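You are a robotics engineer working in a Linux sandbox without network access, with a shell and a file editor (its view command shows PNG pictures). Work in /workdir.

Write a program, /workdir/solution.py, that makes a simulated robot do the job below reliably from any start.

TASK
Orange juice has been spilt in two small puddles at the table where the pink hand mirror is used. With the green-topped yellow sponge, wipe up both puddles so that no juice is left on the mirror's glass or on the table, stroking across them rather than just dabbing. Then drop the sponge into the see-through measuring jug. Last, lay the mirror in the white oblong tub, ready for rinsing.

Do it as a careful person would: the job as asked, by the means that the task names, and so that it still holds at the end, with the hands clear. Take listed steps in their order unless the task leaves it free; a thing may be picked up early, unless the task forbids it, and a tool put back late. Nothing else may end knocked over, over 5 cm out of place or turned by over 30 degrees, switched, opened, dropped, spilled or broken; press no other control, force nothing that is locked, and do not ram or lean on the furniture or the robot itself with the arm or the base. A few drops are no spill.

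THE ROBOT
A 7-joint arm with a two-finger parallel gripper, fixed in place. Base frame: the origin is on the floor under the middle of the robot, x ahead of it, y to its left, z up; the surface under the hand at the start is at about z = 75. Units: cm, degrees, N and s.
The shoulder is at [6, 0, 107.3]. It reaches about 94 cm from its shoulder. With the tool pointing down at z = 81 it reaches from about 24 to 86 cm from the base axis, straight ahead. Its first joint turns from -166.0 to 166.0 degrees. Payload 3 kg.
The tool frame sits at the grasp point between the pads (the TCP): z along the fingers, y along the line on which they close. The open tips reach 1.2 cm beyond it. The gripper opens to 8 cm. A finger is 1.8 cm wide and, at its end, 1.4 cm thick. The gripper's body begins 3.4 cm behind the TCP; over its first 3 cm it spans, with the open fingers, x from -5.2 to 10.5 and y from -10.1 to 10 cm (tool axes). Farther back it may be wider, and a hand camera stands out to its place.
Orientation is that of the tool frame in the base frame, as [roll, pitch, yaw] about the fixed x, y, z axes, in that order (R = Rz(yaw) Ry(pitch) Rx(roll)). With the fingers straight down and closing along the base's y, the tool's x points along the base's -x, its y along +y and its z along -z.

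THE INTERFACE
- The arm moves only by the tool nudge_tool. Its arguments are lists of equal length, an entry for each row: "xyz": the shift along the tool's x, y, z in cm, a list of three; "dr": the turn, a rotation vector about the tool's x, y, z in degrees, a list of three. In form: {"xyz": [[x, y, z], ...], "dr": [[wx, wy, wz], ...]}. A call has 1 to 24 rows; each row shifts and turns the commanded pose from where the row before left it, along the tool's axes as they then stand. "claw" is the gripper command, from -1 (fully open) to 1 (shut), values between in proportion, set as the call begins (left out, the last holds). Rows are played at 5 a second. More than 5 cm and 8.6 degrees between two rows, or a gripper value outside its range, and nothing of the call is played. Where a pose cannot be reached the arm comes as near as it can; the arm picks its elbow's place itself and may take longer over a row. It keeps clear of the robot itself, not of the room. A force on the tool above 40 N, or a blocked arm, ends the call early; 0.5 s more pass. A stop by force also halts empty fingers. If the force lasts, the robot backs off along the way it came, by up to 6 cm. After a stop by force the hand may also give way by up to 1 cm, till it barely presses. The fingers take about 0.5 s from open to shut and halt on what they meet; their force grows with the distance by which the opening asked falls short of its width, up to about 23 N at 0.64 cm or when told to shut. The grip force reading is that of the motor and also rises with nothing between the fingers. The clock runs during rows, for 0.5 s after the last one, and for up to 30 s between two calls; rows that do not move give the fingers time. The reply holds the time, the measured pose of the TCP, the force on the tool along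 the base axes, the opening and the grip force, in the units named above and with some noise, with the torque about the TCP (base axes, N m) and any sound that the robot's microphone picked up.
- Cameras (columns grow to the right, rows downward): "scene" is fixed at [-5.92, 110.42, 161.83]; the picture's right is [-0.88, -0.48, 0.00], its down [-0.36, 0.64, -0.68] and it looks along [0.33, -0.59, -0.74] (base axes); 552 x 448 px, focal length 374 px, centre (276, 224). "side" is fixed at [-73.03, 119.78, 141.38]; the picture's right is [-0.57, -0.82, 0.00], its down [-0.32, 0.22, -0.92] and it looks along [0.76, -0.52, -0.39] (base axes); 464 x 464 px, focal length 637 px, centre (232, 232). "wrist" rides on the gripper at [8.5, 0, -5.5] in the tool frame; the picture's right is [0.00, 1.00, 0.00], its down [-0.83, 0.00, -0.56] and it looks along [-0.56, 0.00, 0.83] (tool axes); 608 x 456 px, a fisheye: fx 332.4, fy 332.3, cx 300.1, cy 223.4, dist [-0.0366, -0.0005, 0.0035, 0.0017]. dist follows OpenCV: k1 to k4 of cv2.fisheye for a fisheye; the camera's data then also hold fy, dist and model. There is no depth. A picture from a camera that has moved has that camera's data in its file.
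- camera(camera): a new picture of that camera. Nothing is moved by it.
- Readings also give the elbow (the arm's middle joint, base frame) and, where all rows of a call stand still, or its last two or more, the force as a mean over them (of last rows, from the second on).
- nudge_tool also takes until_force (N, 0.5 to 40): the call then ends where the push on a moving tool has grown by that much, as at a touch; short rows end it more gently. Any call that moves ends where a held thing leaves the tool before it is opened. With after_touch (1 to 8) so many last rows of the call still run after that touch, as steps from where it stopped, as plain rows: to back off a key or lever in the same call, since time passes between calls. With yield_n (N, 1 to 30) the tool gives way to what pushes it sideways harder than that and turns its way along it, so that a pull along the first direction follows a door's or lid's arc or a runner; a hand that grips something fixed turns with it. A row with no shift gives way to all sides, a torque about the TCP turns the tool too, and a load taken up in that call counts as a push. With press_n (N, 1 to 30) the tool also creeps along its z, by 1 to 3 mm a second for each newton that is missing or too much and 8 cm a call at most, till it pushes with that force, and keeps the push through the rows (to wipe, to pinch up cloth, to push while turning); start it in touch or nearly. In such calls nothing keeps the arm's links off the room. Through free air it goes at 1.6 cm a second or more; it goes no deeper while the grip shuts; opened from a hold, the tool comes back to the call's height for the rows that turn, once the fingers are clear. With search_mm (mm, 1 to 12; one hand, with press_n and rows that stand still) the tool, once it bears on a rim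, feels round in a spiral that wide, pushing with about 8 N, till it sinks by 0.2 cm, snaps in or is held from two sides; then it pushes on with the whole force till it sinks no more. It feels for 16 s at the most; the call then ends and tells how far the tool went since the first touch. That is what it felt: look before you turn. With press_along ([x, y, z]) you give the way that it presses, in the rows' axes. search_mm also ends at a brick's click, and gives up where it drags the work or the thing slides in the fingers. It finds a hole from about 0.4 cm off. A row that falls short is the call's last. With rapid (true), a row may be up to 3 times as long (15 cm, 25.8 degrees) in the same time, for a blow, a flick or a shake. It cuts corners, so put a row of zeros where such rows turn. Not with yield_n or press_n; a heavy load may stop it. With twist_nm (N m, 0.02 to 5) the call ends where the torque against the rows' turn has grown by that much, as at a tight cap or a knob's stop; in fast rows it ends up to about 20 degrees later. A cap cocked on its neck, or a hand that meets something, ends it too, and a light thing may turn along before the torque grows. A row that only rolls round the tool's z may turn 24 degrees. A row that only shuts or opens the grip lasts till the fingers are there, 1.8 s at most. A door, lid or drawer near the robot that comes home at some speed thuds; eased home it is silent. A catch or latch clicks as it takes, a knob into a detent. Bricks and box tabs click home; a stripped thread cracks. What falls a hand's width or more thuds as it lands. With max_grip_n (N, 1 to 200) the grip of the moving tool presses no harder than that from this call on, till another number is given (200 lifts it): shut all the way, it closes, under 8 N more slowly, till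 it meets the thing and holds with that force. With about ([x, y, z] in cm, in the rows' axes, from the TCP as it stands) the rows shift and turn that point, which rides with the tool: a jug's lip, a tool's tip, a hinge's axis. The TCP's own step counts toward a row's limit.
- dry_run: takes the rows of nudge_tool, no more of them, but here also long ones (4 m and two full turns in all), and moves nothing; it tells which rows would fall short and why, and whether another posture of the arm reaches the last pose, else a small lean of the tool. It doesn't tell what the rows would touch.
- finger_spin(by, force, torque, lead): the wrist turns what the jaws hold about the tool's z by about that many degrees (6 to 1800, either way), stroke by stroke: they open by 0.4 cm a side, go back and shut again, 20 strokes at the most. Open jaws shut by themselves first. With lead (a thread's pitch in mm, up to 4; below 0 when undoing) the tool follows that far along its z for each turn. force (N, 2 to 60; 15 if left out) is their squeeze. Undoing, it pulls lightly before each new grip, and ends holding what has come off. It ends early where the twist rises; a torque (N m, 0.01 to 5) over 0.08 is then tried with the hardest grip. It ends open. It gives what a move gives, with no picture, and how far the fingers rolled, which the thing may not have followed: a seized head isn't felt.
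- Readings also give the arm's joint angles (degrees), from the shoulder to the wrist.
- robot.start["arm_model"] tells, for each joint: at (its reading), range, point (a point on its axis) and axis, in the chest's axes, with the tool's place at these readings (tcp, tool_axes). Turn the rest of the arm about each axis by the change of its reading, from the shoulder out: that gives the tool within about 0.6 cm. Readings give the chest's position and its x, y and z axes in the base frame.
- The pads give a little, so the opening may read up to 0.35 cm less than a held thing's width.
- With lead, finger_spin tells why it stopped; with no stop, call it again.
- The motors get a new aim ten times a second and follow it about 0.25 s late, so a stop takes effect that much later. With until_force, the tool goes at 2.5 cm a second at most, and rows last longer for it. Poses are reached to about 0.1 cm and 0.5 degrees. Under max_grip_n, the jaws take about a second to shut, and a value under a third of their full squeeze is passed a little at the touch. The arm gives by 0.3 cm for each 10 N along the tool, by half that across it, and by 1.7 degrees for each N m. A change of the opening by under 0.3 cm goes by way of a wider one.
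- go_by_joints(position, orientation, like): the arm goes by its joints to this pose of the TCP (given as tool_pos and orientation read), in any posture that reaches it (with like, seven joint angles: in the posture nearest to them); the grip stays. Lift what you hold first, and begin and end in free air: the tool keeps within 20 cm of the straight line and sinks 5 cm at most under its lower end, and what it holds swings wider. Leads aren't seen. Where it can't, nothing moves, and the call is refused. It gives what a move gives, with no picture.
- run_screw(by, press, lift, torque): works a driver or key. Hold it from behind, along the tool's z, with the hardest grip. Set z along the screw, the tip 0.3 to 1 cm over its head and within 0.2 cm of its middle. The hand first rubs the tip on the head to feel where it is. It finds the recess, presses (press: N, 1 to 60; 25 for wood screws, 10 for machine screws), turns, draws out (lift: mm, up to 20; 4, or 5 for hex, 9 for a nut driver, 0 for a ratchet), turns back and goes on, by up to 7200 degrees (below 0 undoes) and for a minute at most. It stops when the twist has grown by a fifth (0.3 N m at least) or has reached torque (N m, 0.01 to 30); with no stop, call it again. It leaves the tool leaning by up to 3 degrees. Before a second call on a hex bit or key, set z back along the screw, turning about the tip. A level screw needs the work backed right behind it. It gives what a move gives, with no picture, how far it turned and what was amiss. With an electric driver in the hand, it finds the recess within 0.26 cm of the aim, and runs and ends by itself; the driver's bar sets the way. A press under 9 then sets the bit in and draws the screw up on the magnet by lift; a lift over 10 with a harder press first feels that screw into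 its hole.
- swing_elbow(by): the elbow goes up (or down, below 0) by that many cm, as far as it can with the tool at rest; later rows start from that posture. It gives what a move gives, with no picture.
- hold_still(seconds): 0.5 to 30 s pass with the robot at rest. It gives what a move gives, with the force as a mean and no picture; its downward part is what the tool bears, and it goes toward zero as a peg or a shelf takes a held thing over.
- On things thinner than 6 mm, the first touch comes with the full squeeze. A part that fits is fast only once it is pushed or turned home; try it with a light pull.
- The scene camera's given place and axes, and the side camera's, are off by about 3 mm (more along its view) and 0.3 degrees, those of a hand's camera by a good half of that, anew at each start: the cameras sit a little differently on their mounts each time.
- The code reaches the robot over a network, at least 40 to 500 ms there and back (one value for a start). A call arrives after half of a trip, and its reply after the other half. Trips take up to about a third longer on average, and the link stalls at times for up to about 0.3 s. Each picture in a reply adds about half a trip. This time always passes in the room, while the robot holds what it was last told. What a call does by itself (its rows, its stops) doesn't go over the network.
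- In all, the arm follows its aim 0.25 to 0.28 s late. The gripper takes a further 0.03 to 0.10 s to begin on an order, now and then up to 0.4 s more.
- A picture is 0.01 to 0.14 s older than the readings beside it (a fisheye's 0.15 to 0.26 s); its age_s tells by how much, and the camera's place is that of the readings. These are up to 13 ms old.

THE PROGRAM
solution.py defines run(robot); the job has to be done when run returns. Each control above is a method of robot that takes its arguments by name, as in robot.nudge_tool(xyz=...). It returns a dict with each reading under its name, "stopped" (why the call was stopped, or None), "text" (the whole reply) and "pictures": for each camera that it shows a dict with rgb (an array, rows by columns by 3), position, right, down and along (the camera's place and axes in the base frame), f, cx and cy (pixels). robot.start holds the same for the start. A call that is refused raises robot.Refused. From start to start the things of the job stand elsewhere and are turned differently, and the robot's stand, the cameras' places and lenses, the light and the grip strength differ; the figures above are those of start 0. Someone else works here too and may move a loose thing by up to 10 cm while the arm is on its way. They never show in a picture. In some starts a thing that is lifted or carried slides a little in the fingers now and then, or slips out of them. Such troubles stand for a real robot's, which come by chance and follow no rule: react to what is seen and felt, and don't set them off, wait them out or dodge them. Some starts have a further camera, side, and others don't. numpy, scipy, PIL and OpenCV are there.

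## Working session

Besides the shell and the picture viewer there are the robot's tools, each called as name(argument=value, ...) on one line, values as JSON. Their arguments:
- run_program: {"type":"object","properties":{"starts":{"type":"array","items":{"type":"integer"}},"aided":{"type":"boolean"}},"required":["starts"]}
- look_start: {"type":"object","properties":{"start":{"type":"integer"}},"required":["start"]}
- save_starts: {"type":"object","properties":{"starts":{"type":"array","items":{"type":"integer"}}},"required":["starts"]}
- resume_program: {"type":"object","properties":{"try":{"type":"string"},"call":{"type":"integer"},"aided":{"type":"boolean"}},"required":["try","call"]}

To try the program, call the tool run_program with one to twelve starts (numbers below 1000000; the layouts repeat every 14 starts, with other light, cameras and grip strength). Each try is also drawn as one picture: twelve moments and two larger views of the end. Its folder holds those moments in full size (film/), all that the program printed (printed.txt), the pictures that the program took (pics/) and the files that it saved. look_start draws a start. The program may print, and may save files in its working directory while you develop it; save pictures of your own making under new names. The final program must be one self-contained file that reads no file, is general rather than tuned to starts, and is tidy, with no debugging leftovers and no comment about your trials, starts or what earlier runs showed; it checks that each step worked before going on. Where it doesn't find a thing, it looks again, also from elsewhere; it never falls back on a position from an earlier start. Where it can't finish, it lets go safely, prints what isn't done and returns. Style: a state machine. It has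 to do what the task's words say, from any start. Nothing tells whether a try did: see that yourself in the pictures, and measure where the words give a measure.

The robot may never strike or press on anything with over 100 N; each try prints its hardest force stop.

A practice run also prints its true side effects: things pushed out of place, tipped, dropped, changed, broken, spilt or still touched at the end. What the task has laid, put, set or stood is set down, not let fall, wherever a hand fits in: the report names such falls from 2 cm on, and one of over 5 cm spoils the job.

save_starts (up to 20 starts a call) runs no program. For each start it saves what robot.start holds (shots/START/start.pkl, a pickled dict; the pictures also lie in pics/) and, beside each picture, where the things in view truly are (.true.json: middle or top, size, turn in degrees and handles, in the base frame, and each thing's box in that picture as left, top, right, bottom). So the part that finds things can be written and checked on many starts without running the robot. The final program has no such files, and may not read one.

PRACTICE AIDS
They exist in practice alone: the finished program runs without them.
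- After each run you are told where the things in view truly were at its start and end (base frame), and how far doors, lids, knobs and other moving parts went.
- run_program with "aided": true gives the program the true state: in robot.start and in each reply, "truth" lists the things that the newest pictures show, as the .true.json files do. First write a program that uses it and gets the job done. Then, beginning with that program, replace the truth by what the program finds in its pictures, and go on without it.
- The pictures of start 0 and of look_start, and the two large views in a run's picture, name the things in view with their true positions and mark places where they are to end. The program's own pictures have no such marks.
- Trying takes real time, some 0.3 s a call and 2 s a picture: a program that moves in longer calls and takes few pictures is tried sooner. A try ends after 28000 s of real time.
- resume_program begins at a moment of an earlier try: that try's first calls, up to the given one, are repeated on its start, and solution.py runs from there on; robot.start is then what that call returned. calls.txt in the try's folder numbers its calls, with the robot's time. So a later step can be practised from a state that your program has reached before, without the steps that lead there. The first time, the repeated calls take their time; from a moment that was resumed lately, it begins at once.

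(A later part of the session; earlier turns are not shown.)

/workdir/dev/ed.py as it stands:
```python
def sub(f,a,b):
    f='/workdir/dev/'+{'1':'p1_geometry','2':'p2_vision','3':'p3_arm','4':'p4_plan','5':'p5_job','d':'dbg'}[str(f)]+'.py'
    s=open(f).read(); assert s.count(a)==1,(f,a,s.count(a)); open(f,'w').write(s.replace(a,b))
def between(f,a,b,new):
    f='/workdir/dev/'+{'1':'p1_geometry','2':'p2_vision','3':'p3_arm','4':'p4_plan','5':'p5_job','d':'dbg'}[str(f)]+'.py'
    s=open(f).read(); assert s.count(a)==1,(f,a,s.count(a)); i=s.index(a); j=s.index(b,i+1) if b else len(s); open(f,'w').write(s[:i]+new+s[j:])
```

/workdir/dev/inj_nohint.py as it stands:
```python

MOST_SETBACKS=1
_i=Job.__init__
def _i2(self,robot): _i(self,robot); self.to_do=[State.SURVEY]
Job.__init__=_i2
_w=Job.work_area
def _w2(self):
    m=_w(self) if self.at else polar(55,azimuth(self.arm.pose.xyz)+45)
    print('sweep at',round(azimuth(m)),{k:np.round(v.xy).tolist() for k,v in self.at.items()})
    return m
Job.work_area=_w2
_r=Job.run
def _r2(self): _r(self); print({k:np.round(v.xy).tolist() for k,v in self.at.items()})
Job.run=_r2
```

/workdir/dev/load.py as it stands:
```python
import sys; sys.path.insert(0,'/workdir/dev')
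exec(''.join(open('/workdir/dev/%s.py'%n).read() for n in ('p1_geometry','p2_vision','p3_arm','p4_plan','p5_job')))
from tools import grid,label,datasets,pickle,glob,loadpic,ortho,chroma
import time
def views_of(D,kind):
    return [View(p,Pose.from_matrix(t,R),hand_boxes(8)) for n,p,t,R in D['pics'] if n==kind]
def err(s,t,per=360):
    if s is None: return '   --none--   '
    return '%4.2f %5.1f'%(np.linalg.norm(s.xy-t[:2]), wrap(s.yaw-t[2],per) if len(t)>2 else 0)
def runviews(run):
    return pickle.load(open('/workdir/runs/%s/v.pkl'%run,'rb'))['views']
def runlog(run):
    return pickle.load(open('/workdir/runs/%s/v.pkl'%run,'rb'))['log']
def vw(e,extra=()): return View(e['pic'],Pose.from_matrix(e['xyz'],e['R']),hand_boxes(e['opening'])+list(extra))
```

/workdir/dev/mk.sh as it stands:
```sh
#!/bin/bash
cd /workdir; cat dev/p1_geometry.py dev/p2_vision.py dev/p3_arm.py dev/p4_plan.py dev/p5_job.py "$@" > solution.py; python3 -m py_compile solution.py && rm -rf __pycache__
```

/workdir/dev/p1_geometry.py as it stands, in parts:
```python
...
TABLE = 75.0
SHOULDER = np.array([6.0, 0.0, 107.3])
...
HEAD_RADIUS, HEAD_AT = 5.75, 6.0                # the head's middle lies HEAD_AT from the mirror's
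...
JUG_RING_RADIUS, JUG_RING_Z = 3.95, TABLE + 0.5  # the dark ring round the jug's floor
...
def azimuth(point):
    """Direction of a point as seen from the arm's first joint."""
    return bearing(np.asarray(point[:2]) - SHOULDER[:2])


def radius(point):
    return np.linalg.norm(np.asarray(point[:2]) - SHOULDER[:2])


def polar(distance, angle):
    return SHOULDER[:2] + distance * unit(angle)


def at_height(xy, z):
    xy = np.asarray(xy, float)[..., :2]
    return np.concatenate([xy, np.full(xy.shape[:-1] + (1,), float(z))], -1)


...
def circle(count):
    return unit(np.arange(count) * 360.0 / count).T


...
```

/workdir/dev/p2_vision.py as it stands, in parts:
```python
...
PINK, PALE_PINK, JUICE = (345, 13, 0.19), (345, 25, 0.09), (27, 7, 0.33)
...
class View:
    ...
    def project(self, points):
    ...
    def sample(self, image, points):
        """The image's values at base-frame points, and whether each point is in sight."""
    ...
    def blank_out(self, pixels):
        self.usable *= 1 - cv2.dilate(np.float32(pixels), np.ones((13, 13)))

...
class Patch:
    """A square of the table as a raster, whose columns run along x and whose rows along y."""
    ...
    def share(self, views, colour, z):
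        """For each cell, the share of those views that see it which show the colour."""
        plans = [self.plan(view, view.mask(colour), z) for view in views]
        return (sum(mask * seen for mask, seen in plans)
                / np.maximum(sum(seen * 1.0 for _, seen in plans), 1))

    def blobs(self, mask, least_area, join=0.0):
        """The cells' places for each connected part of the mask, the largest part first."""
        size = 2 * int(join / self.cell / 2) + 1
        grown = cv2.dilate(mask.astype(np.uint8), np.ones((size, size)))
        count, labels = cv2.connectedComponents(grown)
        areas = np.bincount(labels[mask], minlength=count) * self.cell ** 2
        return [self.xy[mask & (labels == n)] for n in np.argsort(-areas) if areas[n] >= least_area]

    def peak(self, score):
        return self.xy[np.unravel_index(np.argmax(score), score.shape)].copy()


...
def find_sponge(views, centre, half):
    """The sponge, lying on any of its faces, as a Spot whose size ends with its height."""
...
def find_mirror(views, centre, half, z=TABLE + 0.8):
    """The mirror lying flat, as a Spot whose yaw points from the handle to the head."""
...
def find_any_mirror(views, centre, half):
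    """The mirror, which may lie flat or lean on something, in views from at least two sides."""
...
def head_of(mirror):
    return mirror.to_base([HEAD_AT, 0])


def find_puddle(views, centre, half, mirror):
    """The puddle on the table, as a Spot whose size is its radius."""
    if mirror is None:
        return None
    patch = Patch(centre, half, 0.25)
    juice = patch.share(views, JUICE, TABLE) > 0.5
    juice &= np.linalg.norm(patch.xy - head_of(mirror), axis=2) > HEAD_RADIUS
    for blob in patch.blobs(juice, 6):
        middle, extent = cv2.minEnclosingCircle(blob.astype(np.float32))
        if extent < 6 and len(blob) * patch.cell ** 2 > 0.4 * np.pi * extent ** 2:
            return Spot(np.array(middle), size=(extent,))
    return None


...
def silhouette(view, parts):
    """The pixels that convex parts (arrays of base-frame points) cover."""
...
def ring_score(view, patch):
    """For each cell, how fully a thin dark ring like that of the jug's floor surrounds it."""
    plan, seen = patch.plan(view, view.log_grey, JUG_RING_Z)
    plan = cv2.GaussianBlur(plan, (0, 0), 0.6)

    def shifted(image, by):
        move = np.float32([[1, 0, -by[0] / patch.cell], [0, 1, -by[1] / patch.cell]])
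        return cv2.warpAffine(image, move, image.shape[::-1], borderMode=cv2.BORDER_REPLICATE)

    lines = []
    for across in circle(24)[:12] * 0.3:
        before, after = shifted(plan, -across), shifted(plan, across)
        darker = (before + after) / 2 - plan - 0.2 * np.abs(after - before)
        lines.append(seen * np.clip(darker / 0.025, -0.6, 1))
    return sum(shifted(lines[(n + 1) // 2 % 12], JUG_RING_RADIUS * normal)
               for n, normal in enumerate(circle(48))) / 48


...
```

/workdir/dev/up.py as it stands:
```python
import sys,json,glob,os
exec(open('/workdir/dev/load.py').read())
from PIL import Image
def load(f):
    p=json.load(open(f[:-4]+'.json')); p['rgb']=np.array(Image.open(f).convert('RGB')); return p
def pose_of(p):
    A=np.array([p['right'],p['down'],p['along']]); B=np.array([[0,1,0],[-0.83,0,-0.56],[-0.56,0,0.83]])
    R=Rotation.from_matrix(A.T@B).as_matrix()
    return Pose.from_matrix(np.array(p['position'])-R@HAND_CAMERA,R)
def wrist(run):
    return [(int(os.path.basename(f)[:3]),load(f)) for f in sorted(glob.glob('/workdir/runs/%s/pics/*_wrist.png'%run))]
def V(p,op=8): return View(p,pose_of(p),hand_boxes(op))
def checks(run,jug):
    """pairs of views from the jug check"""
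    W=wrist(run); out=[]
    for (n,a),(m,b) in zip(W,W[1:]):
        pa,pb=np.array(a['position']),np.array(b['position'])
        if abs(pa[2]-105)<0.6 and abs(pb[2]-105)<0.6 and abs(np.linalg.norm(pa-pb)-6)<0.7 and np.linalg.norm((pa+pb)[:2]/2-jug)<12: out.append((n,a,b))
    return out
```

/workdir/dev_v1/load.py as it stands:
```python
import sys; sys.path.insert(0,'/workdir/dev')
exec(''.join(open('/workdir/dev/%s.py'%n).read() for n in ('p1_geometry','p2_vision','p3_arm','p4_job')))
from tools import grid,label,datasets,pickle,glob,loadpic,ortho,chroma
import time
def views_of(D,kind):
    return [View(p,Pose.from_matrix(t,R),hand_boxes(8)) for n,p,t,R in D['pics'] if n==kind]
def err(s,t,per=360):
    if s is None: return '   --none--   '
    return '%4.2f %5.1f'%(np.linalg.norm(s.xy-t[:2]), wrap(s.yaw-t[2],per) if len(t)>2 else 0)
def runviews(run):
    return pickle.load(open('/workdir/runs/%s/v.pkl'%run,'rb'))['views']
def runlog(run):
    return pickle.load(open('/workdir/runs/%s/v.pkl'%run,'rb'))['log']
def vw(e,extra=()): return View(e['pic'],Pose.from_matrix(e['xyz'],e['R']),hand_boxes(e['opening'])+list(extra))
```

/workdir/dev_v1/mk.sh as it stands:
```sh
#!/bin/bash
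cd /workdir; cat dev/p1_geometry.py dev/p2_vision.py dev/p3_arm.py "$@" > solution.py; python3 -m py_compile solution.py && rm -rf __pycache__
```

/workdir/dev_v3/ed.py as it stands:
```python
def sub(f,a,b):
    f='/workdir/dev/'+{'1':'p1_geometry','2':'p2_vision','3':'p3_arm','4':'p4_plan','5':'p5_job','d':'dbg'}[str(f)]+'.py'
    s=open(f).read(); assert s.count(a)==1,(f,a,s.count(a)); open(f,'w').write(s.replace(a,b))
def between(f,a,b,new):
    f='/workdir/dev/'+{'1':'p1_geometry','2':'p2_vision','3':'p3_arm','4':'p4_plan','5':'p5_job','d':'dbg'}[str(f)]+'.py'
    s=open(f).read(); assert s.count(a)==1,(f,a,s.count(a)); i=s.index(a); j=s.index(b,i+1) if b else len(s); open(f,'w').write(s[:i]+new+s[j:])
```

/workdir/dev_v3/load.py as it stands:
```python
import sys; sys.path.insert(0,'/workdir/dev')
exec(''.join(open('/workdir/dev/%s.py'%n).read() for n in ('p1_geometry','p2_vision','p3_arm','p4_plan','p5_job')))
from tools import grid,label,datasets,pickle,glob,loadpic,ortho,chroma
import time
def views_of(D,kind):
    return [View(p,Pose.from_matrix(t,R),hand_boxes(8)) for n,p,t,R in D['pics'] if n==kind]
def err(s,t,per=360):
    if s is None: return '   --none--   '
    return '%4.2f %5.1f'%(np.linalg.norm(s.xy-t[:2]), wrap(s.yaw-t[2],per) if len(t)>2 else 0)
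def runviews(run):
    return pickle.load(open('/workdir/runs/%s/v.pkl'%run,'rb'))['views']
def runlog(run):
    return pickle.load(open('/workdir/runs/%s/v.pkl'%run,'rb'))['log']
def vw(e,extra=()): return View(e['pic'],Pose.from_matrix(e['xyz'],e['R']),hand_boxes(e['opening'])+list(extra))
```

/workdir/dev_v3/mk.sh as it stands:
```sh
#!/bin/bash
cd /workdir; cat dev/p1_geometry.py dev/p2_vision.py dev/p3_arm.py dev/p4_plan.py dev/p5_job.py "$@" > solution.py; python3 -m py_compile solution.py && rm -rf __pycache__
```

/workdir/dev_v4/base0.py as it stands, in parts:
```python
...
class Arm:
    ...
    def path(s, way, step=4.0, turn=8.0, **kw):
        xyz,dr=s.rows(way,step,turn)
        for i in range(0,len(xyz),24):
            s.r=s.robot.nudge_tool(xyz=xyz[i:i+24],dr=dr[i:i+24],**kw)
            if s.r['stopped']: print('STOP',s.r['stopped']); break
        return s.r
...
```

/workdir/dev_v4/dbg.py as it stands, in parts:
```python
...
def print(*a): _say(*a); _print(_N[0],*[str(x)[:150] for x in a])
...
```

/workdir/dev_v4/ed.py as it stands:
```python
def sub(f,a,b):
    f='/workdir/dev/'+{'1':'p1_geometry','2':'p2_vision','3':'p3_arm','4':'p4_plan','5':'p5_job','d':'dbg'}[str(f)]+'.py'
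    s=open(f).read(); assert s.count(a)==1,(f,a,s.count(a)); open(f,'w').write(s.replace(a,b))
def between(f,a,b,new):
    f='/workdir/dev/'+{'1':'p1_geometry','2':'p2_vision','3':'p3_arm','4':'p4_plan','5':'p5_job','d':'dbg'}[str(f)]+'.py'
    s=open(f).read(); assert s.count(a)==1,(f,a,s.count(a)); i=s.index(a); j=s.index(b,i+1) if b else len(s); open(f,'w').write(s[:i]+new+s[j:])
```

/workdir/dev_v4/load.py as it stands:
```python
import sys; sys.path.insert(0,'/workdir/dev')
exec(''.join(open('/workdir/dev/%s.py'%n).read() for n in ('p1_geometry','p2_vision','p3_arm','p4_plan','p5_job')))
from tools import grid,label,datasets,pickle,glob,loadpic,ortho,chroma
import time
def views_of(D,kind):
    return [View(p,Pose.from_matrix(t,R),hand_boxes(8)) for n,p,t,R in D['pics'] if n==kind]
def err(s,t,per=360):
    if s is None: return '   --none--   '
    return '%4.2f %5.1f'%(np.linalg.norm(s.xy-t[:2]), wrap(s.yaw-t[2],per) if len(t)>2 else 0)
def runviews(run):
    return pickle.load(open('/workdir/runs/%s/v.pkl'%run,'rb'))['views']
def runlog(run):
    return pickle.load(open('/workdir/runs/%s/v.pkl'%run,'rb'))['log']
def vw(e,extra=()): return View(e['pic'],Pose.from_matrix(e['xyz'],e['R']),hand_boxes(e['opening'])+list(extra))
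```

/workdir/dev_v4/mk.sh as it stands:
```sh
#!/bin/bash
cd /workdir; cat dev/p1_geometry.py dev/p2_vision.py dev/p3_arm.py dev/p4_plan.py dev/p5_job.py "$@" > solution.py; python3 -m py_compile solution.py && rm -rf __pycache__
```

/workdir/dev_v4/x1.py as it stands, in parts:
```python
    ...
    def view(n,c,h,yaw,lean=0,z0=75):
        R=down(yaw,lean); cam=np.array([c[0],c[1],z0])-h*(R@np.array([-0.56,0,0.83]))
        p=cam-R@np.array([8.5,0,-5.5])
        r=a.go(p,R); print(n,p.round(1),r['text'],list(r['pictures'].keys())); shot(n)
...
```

run_program(starts=[52016,52020,4005,4006], aided=true)

```text
start 52016: the program ran to its end; ended at 108 s after 96 calls; force stops 0; side effects: none; picture: runs/043_start52016/film.png
truly, at the start (base frame, cm): sponge middle [55.5, 21.7, 76.6]; measuring jug middle [34.9, -11.0, 82.2], turned -16.0 degrees; hand mirror middle [40.7, 36.2, 75.6], turned 94.0 degrees; soaking tub top [86.3, 32.5, 75.3], turned 66.0 degrees
truly, at the end (base frame, cm): sponge middle [55.5, 21.7, 76.6]; measuring jug middle [34.9, -11.0, 82.2], turned -16.0 degrees; hand mirror middle [40.7, 36.2, 75.6], turned 94.0 degrees; soaking tub top [86.3, 32.5, 75.3], turned 66.0 degrees
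sweep at 119 {}
sweep at 46 {'mirror': [41.0, 36.0]}
sweep at 34 {'mirror': [41.0, 36.0], 'sponge': [56.0, 22.0], 'jug': [82.0, 72.0], 'tub': [86.0, 32.0]}
The job is done.
{'mirror': [41.0, 36.0], 'sponge': [56.0, 22.0], 'jug': [82.0, 72.0], 'tub': [86.0, 32.0], 'puddle': [40.0, 14.0]}

start 52020: the program ran to its end; ended at 58 s after 56 calls; force stops 0; side effects: none; picture: runs/043_start52020/film.png
truly, at the start (base frame, cm): sponge middle [54.8, 21.8, 76.6]; measuring jug middle [37.5, -14.5, 82.2], turned 98.0 degrees; hand mirror middle [42.0, 35.0, 75.6], turned -90.0 degrees; soaking tub top [78.8, 18.9, 75.3], turned -7.0 degrees
truly, at the end (base frame, cm): sponge middle [54.8, 21.8, 76.6]; measuring jug middle [37.5, -14.5, 82.2], turned 98.0 degrees; hand mirror middle [42.0, 35.0, 75.6], turned -90.0 degrees; soaking tub top [78.8, 18.9, 75.3], turned -7.0 degrees; long hair tangle middle [77.4, -21.7, 78.2]; pink hairbrush middle [72.9, -21.8, 76.4], turned -5.0 degrees; small hair tangle middle [81.6, -22.6, 78.2]; brush-cleaning rake middle [80.0, -35.1, 75.7], turned -90.0 degrees; flat hair tangle middle [76.7, -9.5, 78.2]; mint hairbrush middle [72.6, -9.8, 76.4], turned 6.0 degrees; round hair tangle middle [80.6, -8.8, 78.2]; old toothbrush middle [90.0, -35.0, 75.8], turned -90.0 degrees
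sweep at 75 {}
sweep at 25 {'sponge': [55.0, 22.0], 'mirror': [42.0, 35.0], 'tub': [79.0, 19.0], 'puddle': [40.0, 14.0]}
The job is done.
{'sponge': [55.0, 22.0], 'mirror': [42.0, 35.0], 'tub': [79.0, 19.0], 'puddle': [40.0, 14.0], 'jug': [84.0, 71.0]}

start 4005: the program ran to its end; ended at 62 s after 56 calls; force stops 0; side effects: none; picture: runs/043_start4005/film.png
truly, at the start (base frame, cm): sponge middle [54.6, 0.6, 76.6]; measuring jug middle [51.5, -17.1, 82.2], turned 160.0 degrees; hand mirror middle [47.0, 30.0, 75.6], turned -90.0 degrees; soaking tub top [72.2, 29.6, 75.3], turned 60.0 degrees
truly, at the end (base frame, cm): sponge middle [54.6, 0.6, 76.6]; measuring jug middle [51.5, -17.1, 82.2], turned 160.0 degrees; hand mirror middle [47.0, 30.0, 75.6], turned -90.0 degrees; soaking tub top [72.2, 29.6, 75.3], turned 60.0 degrees; long hair tangle middle [82.4, -26.7, 78.2]; pink hairbrush middle [77.9, -26.8, 76.4], turned -5.0 degrees; small hair tangle middle [86.6, -27.6, 78.2]; brush-cleaning rake middle [85.0, -40.1, 75.7], turned -90.0 degrees
sweep at 99 {}
sweep at 17 {'sponge': [54.0, 1.0], 'mirror': [47.0, 30.0], 'puddle': [45.0, 9.0]}
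The job is done.
{'sponge': [54.0, 1.0], 'mirror': [47.0, 30.0], 'puddle': [45.0, 9.0], 'jug': [53.0, -17.0], 'tub': [72.0, 30.0]}

start 4006: the program ran to its end; ended at 17 s after 24 calls; force stops 0; side effects: none; picture: runs/043_start4006/film.png
truly, at the start (base frame, cm): sponge middle [57.4, 13.8, 76.6]; measuring jug middle [41.8, -18.2, 82.2], turned 6.0 degrees; hand mirror middle [42.0, 35.0, 75.6], turned -90.0 degrees; soaking tub top [77.4, 20.1, 75.3], turned 42.0 degrees
truly, at the end (base frame, cm): sponge middle [57.4, 13.8, 76.6]; measuring jug middle [41.8, -18.2, 82.2], turned 6.0 degrees; hand mirror middle [42.0, 35.0, 75.6], turned -90.0 degrees
sweep at 22 {}
The job is done.
{'sponge': [57.0, 14.0], 'mirror': [42.0, 35.0], 'jug': [40.0, -18.0], 'tub': [77.0, 20.0], 'puddle': [40.0, 14.0]}
```

```bash
cd /workdir; dev/mk.sh; tail -3 solution.py; python3 - <<'E'
from PIL import Image
import numpy as np
ims=[np.array(Image.open('/workdir/tmp/%s.png'%n)) for n in 'abc']
Image.fromarray(np.hstack([np.hstack([im[:,:273],im[:,819:]]) for im in ims])).resize((1820,728),Image.LANCZOS).save('/workdir/tmp/d.png')
E
```

```text
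def run(robot):
    Job(robot).run()
```

View /workdir/tmp/d.png

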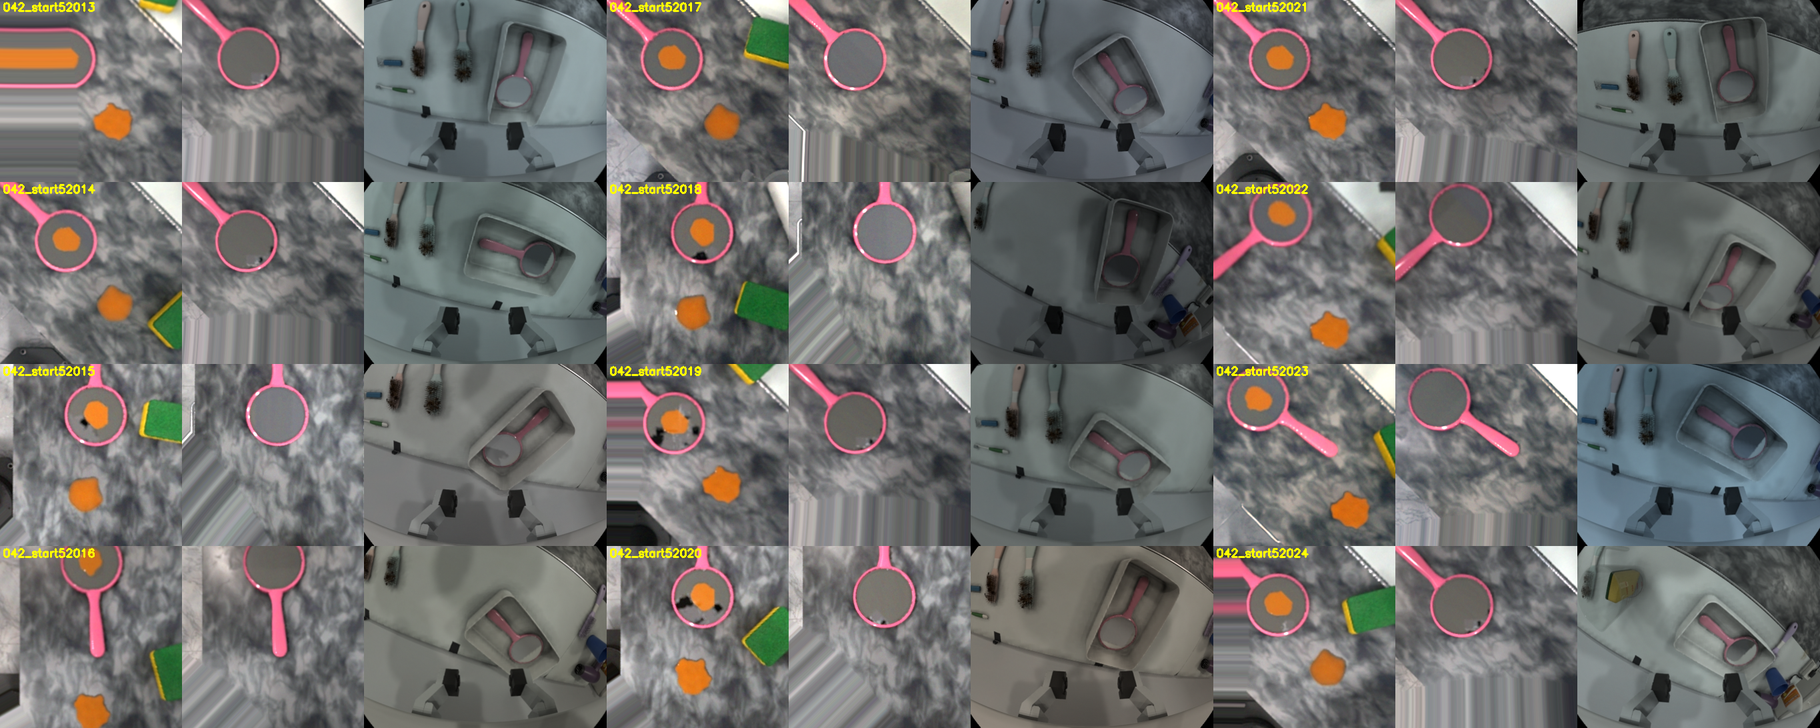

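```bash
cd /workdir; cat > tmp/u7.py <<'E'
exec(open('/workdir/dev/up.py').read())
J={6:(34.9,-11.0),7:(32.8,28.9),8:(43.0,-4.1),9:(50.8,27.1),10:(37.5,-14.5),11:(41.9,15.4),12:(32.6,30.0),13:(38.4,23.6),0:(47.3,61.1),1:(51.5,-17.1),2:(41.8,-18.2),3:(46.6,16.4),4:(54.7,26.4),5:(48.8,3.0)}
T=[]
for run in sorted(os.listdir('/workdir/runs')):
    if not (run[:3] in('043',) or run in('042_start52016','042_start52024','042_start52022','041_start4005','041_start4011')): continue
    jug=np.array(J[int(run.split('start')[1])%14])
    W=[(n,p) for n,p in wrist(run)[1:] if abs(p['position'][2]-119)<1][:30]
    near=[];far=[];true=[]
    for n,p in W:
        v=V(p); P=Patch(polar(60,azimuth(p['position'])),55,0.15); s=ring_score(v,P)
        d=np.linalg.norm(P.xy-jug,axis=2); r=np.linalg.norm(P.xy-SHOULDER[:2],axis=2)
        for L,m in ((near,(d>5)&(r<88)),(far,r>=88),(true,d<=5)):
            q=np.where(m,s,0); L.append((round(float(q.max()),2),n,tuple(np.round(P.peak(q)).astype(int).tolist())))
        if far[-1][0]>0.6 and len(T)<2:
            im=np.clip(p['rgb']*1.4,0,255).astype(np.uint8); px=v.project(at_height(np.array(far[-1][2])+JUG_RING_RADIUS*circle(16),JUG_RING_Z))
            for q in px: cv2.circle(im,tuple(int(x) for x in q),1,(255,0,0),-1)
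            T.append(im)
    print(run,'true',max(true),'near',max(near),'far',max(far),flush=True)
Image.fromarray(np.hstack(T)).save('tmp/a.png')
E
python3 tmp/u7.py
```

```text
041_start4005 true (0.8, 19, (53, -17)) near (0.4, 250, (34, -57)) far (0.65, 221, (88, 67))
041_start4011 true (0.94, 15, (34, 28)) near (0.42, 201, (76, 8)) far (0.29, 261, (96, -36))
042_start52016 true (0.78, 122, (34, -11)) near (0.45, 117, (52, -49)) far (0.69, 48, (84, 70))
042_start52022 true (0.92, 15, (31, 29)) near (0.42, 15, (7, 67)) far (0.19, 15, (-6, 89))
042_start52024 true (0.93, 19, (48, 62)) near (0.5, 24, (7, 57)) far (0.25, 10, (-9, 93))
043_start4005 true (0.98, 60, (53, -17)) near (0.39, 9, (47, 23)) far (0.6, 42, (89, 67))
043_start4006 true (0.98, 13, (40, -18)) near (0.45, 13, (55, -41)) far (0.45, 9, (73, -63))
043_start52016 true (0.8, 103, (34, -11)) near (0.43, 33, (54, -47)) far (0.62, 47, (82, 72))
043_start52020 true (0.94, 4, (38, -16)) near (0.35, 64, (34, -57)) far (0.67, 41, (84, 71))
```

View /workdir/tmp/a.png

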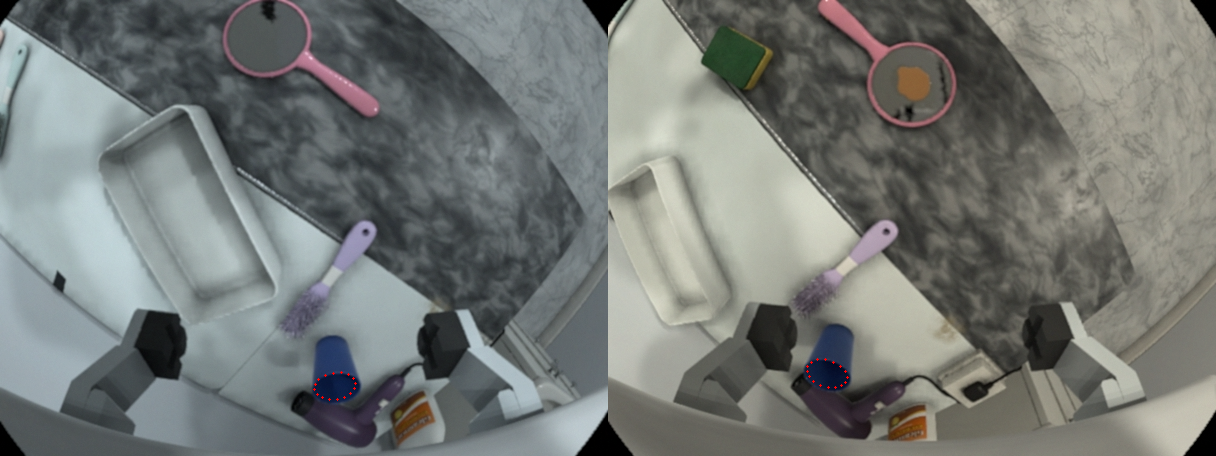

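```bash
cd /workdir; python3 - <<'E'
exec(open('/workdir/dev/ed.py').read())
sub(2,'''    """For each cell, how fully a thin dark ring like that of the jug's floor surrounds it."""
    plan, seen = patch.plan(view, view.log_grey, JUG_RING_Z)
    plan = cv2.GaussianBlur(plan, (0, 0), 0.6)
''','''    """For each colourless cell, how fully a thin dark ring like the jug's surrounds it."""
    plan, seen = patch.plan(view, view.log_grey, JUG_RING_Z)
    plan = cv2.GaussianBlur(plan, (0, 0), 0.6)
    colourless = cv2.blur(patch.plan(view, view.hsv[..., 1], JUG_RING_Z)[0], (31, 31)) < 0.35
''')
sub(2,'''    return sum(shifted(lines[(n + 1) // 2 % 12], JUG_RING_RADIUS * normal)
               for n, normal in enumerate(circle(48))) / 48
''','''    return colourless * sum(shifted(lines[(n + 1) // 2 % 12], JUG_RING_RADIUS * normal)
                            for n, normal in enumerate(circle(48))) / 48
''')
E
sed -i 's/^Image.fromarray.*//' tmp/u7.py; python3 tmp/u7.py &
cat > tmp/u8.py <<'E'
exec(open('/workdir/dev/up.py').read())
J={6:(34.9,-11.0),7:(32.8,28.9),8:(43.0,-4.1),9:(50.8,27.1),10:(37.5,-14.5),11:(41.9,15.4),12:(32.6,30.0),13:(38.4,23.6),0:(47.3,61.1),1:(51.5,-17.1),2:(41.8,-18.2),3:(46.6,16.4),4:(54.7,26.4),5:(48.8,3.0)}
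out=[]
for run in sorted(os.listdir('/workdir/runs')):
    if not '036'<run[:4]<'043' or run.startswith('038'): continue
    jug=np.array(J[int(run.split('start')[1])%14]); P=Patch(jug,8,0.15); W=wrist(run)
    sv=[p for n,p in W[1:8] if abs(p['position'][2]-119)<1]
    cl=[p for n,p in W[8:] if abs(p['position'][2]-105)<0.6 and np.linalg.norm(p['position'][:2]-jug)<12][:1]
    row=[]
    for ps in (sv,cl):
        vs=[V(p) for p in ps]; sc=[ring_score(v,P) for v in vs]; k=int(np.argmax([s.max() for s in sc]))
        sat=cv2.blur(P.plan(vs[k],vs[k].hsv[...,1],JUG_RING_Z)[0],(31,31))
        row+=[sc[k].max(),sat.flat[sc[k].argmax()]]
    out.append(row)
    if min(row[0],row[2])<0.72: print(run,np.round(row,2))
print(np.round(np.percentile(out,[0,10,50,100],axis=0),2))
E
python3 tmp/u8.py > tmp/o1.txt; wait; cat tmp/o1.txt
```

```text
041_start4005 true (0.8, 19, (53, -17)) near (0.34, 242, (57, -52)) far (0.26, 225, (74, 76))
041_start4011 true (0.94, 15, (34, 28)) near (0.42, 201, (76, 8)) far (0.29, 261, (96, -36))
042_start52016 true (0.78, 122, (34, -11)) near (0.45, 117, (52, -49)) far (0.23, 89, (2, 105))
042_start52022 true (0.92, 15, (31, 29)) near (0.32, 15, (8, 66)) far (0.19, 15, (-6, 89))
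042_start52024 true (0.93, 19, (48, 62)) near (0.5, 24, (7, 57)) far (0.25, 10, (-9, 93))
043_start4005 true (0.98, 60, (53, -17)) near (0.37, 18, (46, 23)) far (0.25, 46, (94, 67))
043_start4006 true (0.98, 13, (40, -18)) near (0.45, 13, (55, -41)) far (0.45, 9, (73, -63))
043_start52016 true (0.8, 103, (34, -11)) near (0.43, 33, (54, -47)) far (0.27, 42, (71, 79))
043_start52020 true (0.94, 4, (38, -16)) near (0.33, 18, (42, 27)) far (0.25, 37, (54, 89))
042_start52016 [0.54 0.02 0.79 0.01]
[[0.54 0.01 0.72 0.01]
 [0.84 0.01 0.82 0.01]
 [0.94 0.02 0.91 0.01]
 [1.   0.04 0.99 0.04]]
```

```bash
cd /workdir; cat > tmp/u9.py <<'E'
exec(open('/workdir/dev/up.py').read())
runs=[r for r in sorted(os.listdir('/workdir/runs')) if '039'<r[:4]<'044'][int(sys.argv[1])::2]
def hide(views,xy,r,z=TABLE):
    for v in views:
        pts=np.vstack([at_height(xy+r*circle(16),h) for h in (TABLE,z)]); v.blank_out(silhouette(v,[pts]))
n=0
for run in runs:
    W=[p for n,p in wrist(run)[1:] if abs(p['position'][2]-119)<1]
    mid=polar(55,azimuth(np.mean([p['position'] for p in W[:6]],0)))
    allv=[V(p) for p in W[:14]]
    m=find_mirror(allv,mid,55); pd=find_puddle(allv,mid,70,m); s=find_sponge(allv,mid,70)
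    for part in (W[:6],W[6:14]):
        if len(part)<6: continue
        n+=1
        vs=[V(p) for p in part]
        for t,r,z in ((pd,5,TABLE),(s,7,TABLE+4),(m,13,TABLE+1)):
            if t: hide(vs,t.xy,r,z)
        f=dict(puddle=find_puddle(vs,mid,60,m),sponge=find_sponge(vs,mid,55),mirror=find_any_mirror(vs,mid,55))
        f={k:np.round(v.xy).tolist() for k,v in f.items() if v}
        if f: print(run,f,flush=True)
print('sweeps',n)
E
python3 tmp/u9.py 0 > tmp/o0.txt 2>&1 & python3 tmp/u9.py 1 > tmp/o1.txt 2>&1; wait; tail -n 12 tmp/o0.txt tmp/o1.txt
```

```text
==> tmp/o0.txt <==
039_start302 {'puddle': [80.0, -24.0]}
040_start312 {'puddle': [76.0, 45.0]}
041_start4005 {'puddle': [85.0, -28.0], 'sponge': [55.0, 1.0]}
041_start4011 {'puddle': [22.0, 42.0], 'sponge': [32.0, 56.0]}
sweeps 26

==> tmp/o1.txt <==
041_start4004 {'puddle': [72.0, 49.0]}
041_start4010 {'puddle': [79.0, -23.0]}
041_start4012 {'puddle': [80.0, -24.0]}
042_start52016 {'puddle': [89.0, 92.0]}
042_start52020 {'puddle': [80.0, -23.0]}
043_start52020 {'puddle': [92.0, 96.0]}
sweeps 24
```

```bash
cd /workdir; cat > tmp/u10.py <<'E'
exec(open('/workdir/dev/up.py').read())
runs=[r for r in sorted(os.listdir('/workdir/runs')) if '030'<r[:4]<'044' and r[:3]!='038' and os.path.exists('runs/%s/pics'%r)][int(sys.argv[1])::2]
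Tr,F=[],[]
for run in runs:
    W=[p for n,p in wrist(run)[1:16] if abs(p['position'][2]-119)<1]
    if len(W)<6: continue
    mid=polar(55,azimuth(np.mean([p['position'] for p in W[:6]],0)))
    for part in (W[:6],W[6:14]):
        if len(part)<6: continue
        vs=[V(p) for p in part]; m=find_mirror([V(p) for p in W[:14]],mid,55)
        if m is None: continue
        patch=Patch(mid,60,0.25); juice=patch.share(vs,JUICE,TABLE)>0.5
        juice&=np.linalg.norm(patch.xy-head_of(m),axis=2)>HEAD_RADIUS
        for blob in patch.blobs(juice,4):
            c,e=cv2.minEnclosingCircle(blob.astype(np.float32)); a=len(blob)/16
            pts=at_height(blob,TABLE); sat=[];val=[]
            for v in vs:
                s,seen=v.sample(v.hsv[...,1],pts); sat+=list(s[seen]); val+=list(v.sample(v.log_grey,pts)[0][seen]-v.white_level)
            row=[a,e,a/np.pi/e**2,np.median(sat),np.median(val),np.linalg.norm(c-head_of(m))]
            (Tr if radius(c)<60 and row[-1]<32 else F).append(row)
pickle.dump((Tr,F),open('tmp/pd%s.pkl'%sys.argv[1],'wb'))
E
python3 tmp/u10.py 0 & python3 tmp/u10.py 1; wait; python3 - <<'E'
import pickle,numpy as np
np.set_printoptions(suppress=True)
a=[pickle.load(open('/workdir/tmp/pd%d.pkl'%i,'rb')) for i in (0,1)]
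for k in (0,1):
    x=np.array(a[0][k]+a[1][k]); x=x[(x[:,1]<6)&(x[:,2]>0.3)]
    print(len(x),'area extent fill sat val dist'); print(np.round(np.percentile(x,[0,5,50,95,100],axis=0),2))
E
```

```text
72 area extent fill sat val dist
[[28.44  3.17  0.77  0.52 -0.85 14.63]
 [28.91  3.18  0.8   0.53 -0.72 14.69]
 [32.66  3.56  0.83  0.58 -0.65 14.86]
 [34.03  3.67  0.91  0.61 -0.59 27.9 ]
 [34.38  3.69  0.92  0.61 -0.55 28.  ]]
44 area extent fill sat val dist
[[ 4.    1.6   0.3   0.4  -1.63 57.17]
 [ 4.57  1.89  0.31  0.41 -1.61 63.27]
 [ 7.34  2.4   0.4   0.47 -1.48 64.61]
 [15.    3.64  0.49  0.58 -0.69 76.35]
 [40.56  5.6   0.57  0.7  -0.63 83.86]]
```

```bash
cd /workdir; python3 - <<'E'
exec(open('/workdir/dev/ed.py').read())
sub(2,'for blob in patch.blobs(juice, 6):','for blob in patch.blobs(juice, 12):')
sub(2,'> 0.4 * np.pi * extent ** 2','> 0.6 * np.pi * extent ** 2')
sub(2,'"""The puddle on the table, as a Spot whose size is its radius."""','"""The roundish puddle on the table, as a Spot whose size is its radius."""')
E
dev/mk.sh dev/inj_nohint.py
```

```text
(no output)
```

run_program(starts=[52016,52020], aided=true)

```text
start 52016: the program ran to its end; ended at 110 s after 96 calls; force stops 0; side effects: none; picture: runs/044_start52016/film.png
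truly, at the start (base frame, cm): sponge middle [55.5, 21.7, 76.6]; measuring jug middle [34.9, -11.0, 82.2], turned -16.0 degrees; hand mirror middle [40.7, 36.2, 75.6], turned 94.0 degrees; soaking tub top [86.3, 32.5, 75.3], turned 66.0 degrees
truly, at the end (base frame, cm): sponge middle [55.5, 21.7, 76.6]; measuring jug middle [34.9, -11.0, 82.2], turned -16.0 degrees; hand mirror middle [40.7, 36.2, 75.6], turned 94.0 degrees; soaking tub top [86.3, 32.5, 75.3], turned 66.0 degrees
sweep at 119 {}
sweep at 46 {'mirror': [41.0, 36.0]}
sweep at 29 {'mirror': [41.0, 36.0], 'sponge': [56.0, 22.0], 'tub': [86.0, 32.0]}
The job is done.
{'mirror': [41.0, 36.0], 'sponge': [56.0, 22.0], 'tub': [86.0, 32.0], 'jug': [34.0, -11.0], 'puddle': [40.0, 14.0]}

start 52020: the program ran to its end; ended at 101 s after 96 calls; force stops 0; side effects: none; picture: runs/044_start52020/film.png
truly, at the start (base frame, cm): sponge middle [54.8, 21.8, 76.6]; measuring jug middle [37.5, -14.5, 82.2], turned 98.0 degrees; hand mirror middle [42.0, 35.0, 75.6], turned -90.0 degrees; soaking tub top [78.8, 18.9, 75.3], turned -7.0 degrees
truly, at the end (base frame, cm): sponge middle [54.8, 21.8, 76.6]; measuring jug middle [37.5, -14.5, 82.2], turned 98.0 degrees; hand mirror middle [42.0, 35.0, 75.6], turned -90.0 degrees; soaking tub top [78.8, 18.9, 75.3], turned -7.0 degrees
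sweep at 75 {}
sweep at 25 {'sponge': [55.0, 22.0], 'mirror': [42.0, 35.0], 'tub': [79.0, 19.0], 'puddle': [40.0, 14.0]}
sweep at 25 {'sponge': [55.0, 22.0], 'mirror': [42.0, 35.0], 'tub': [79.0, 19.0], 'puddle': [40.0, 14.0]}
The job is done.
{'sponge': [55.0, 22.0], 'mirror': [42.0, 35.0], 'tub': [79.0, 19.0], 'puddle': [40.0, 14.0], 'jug': [38.0, -16.0]}
```

```bash
cd /workdir; dev/mk.sh; tail -3 solution.py; awk 'length>100' solution.py | wc -l; rm -rf dev_v4; cp -r dev dev_v4
```

```text
def run(robot):
    Job(robot).run()
0
```

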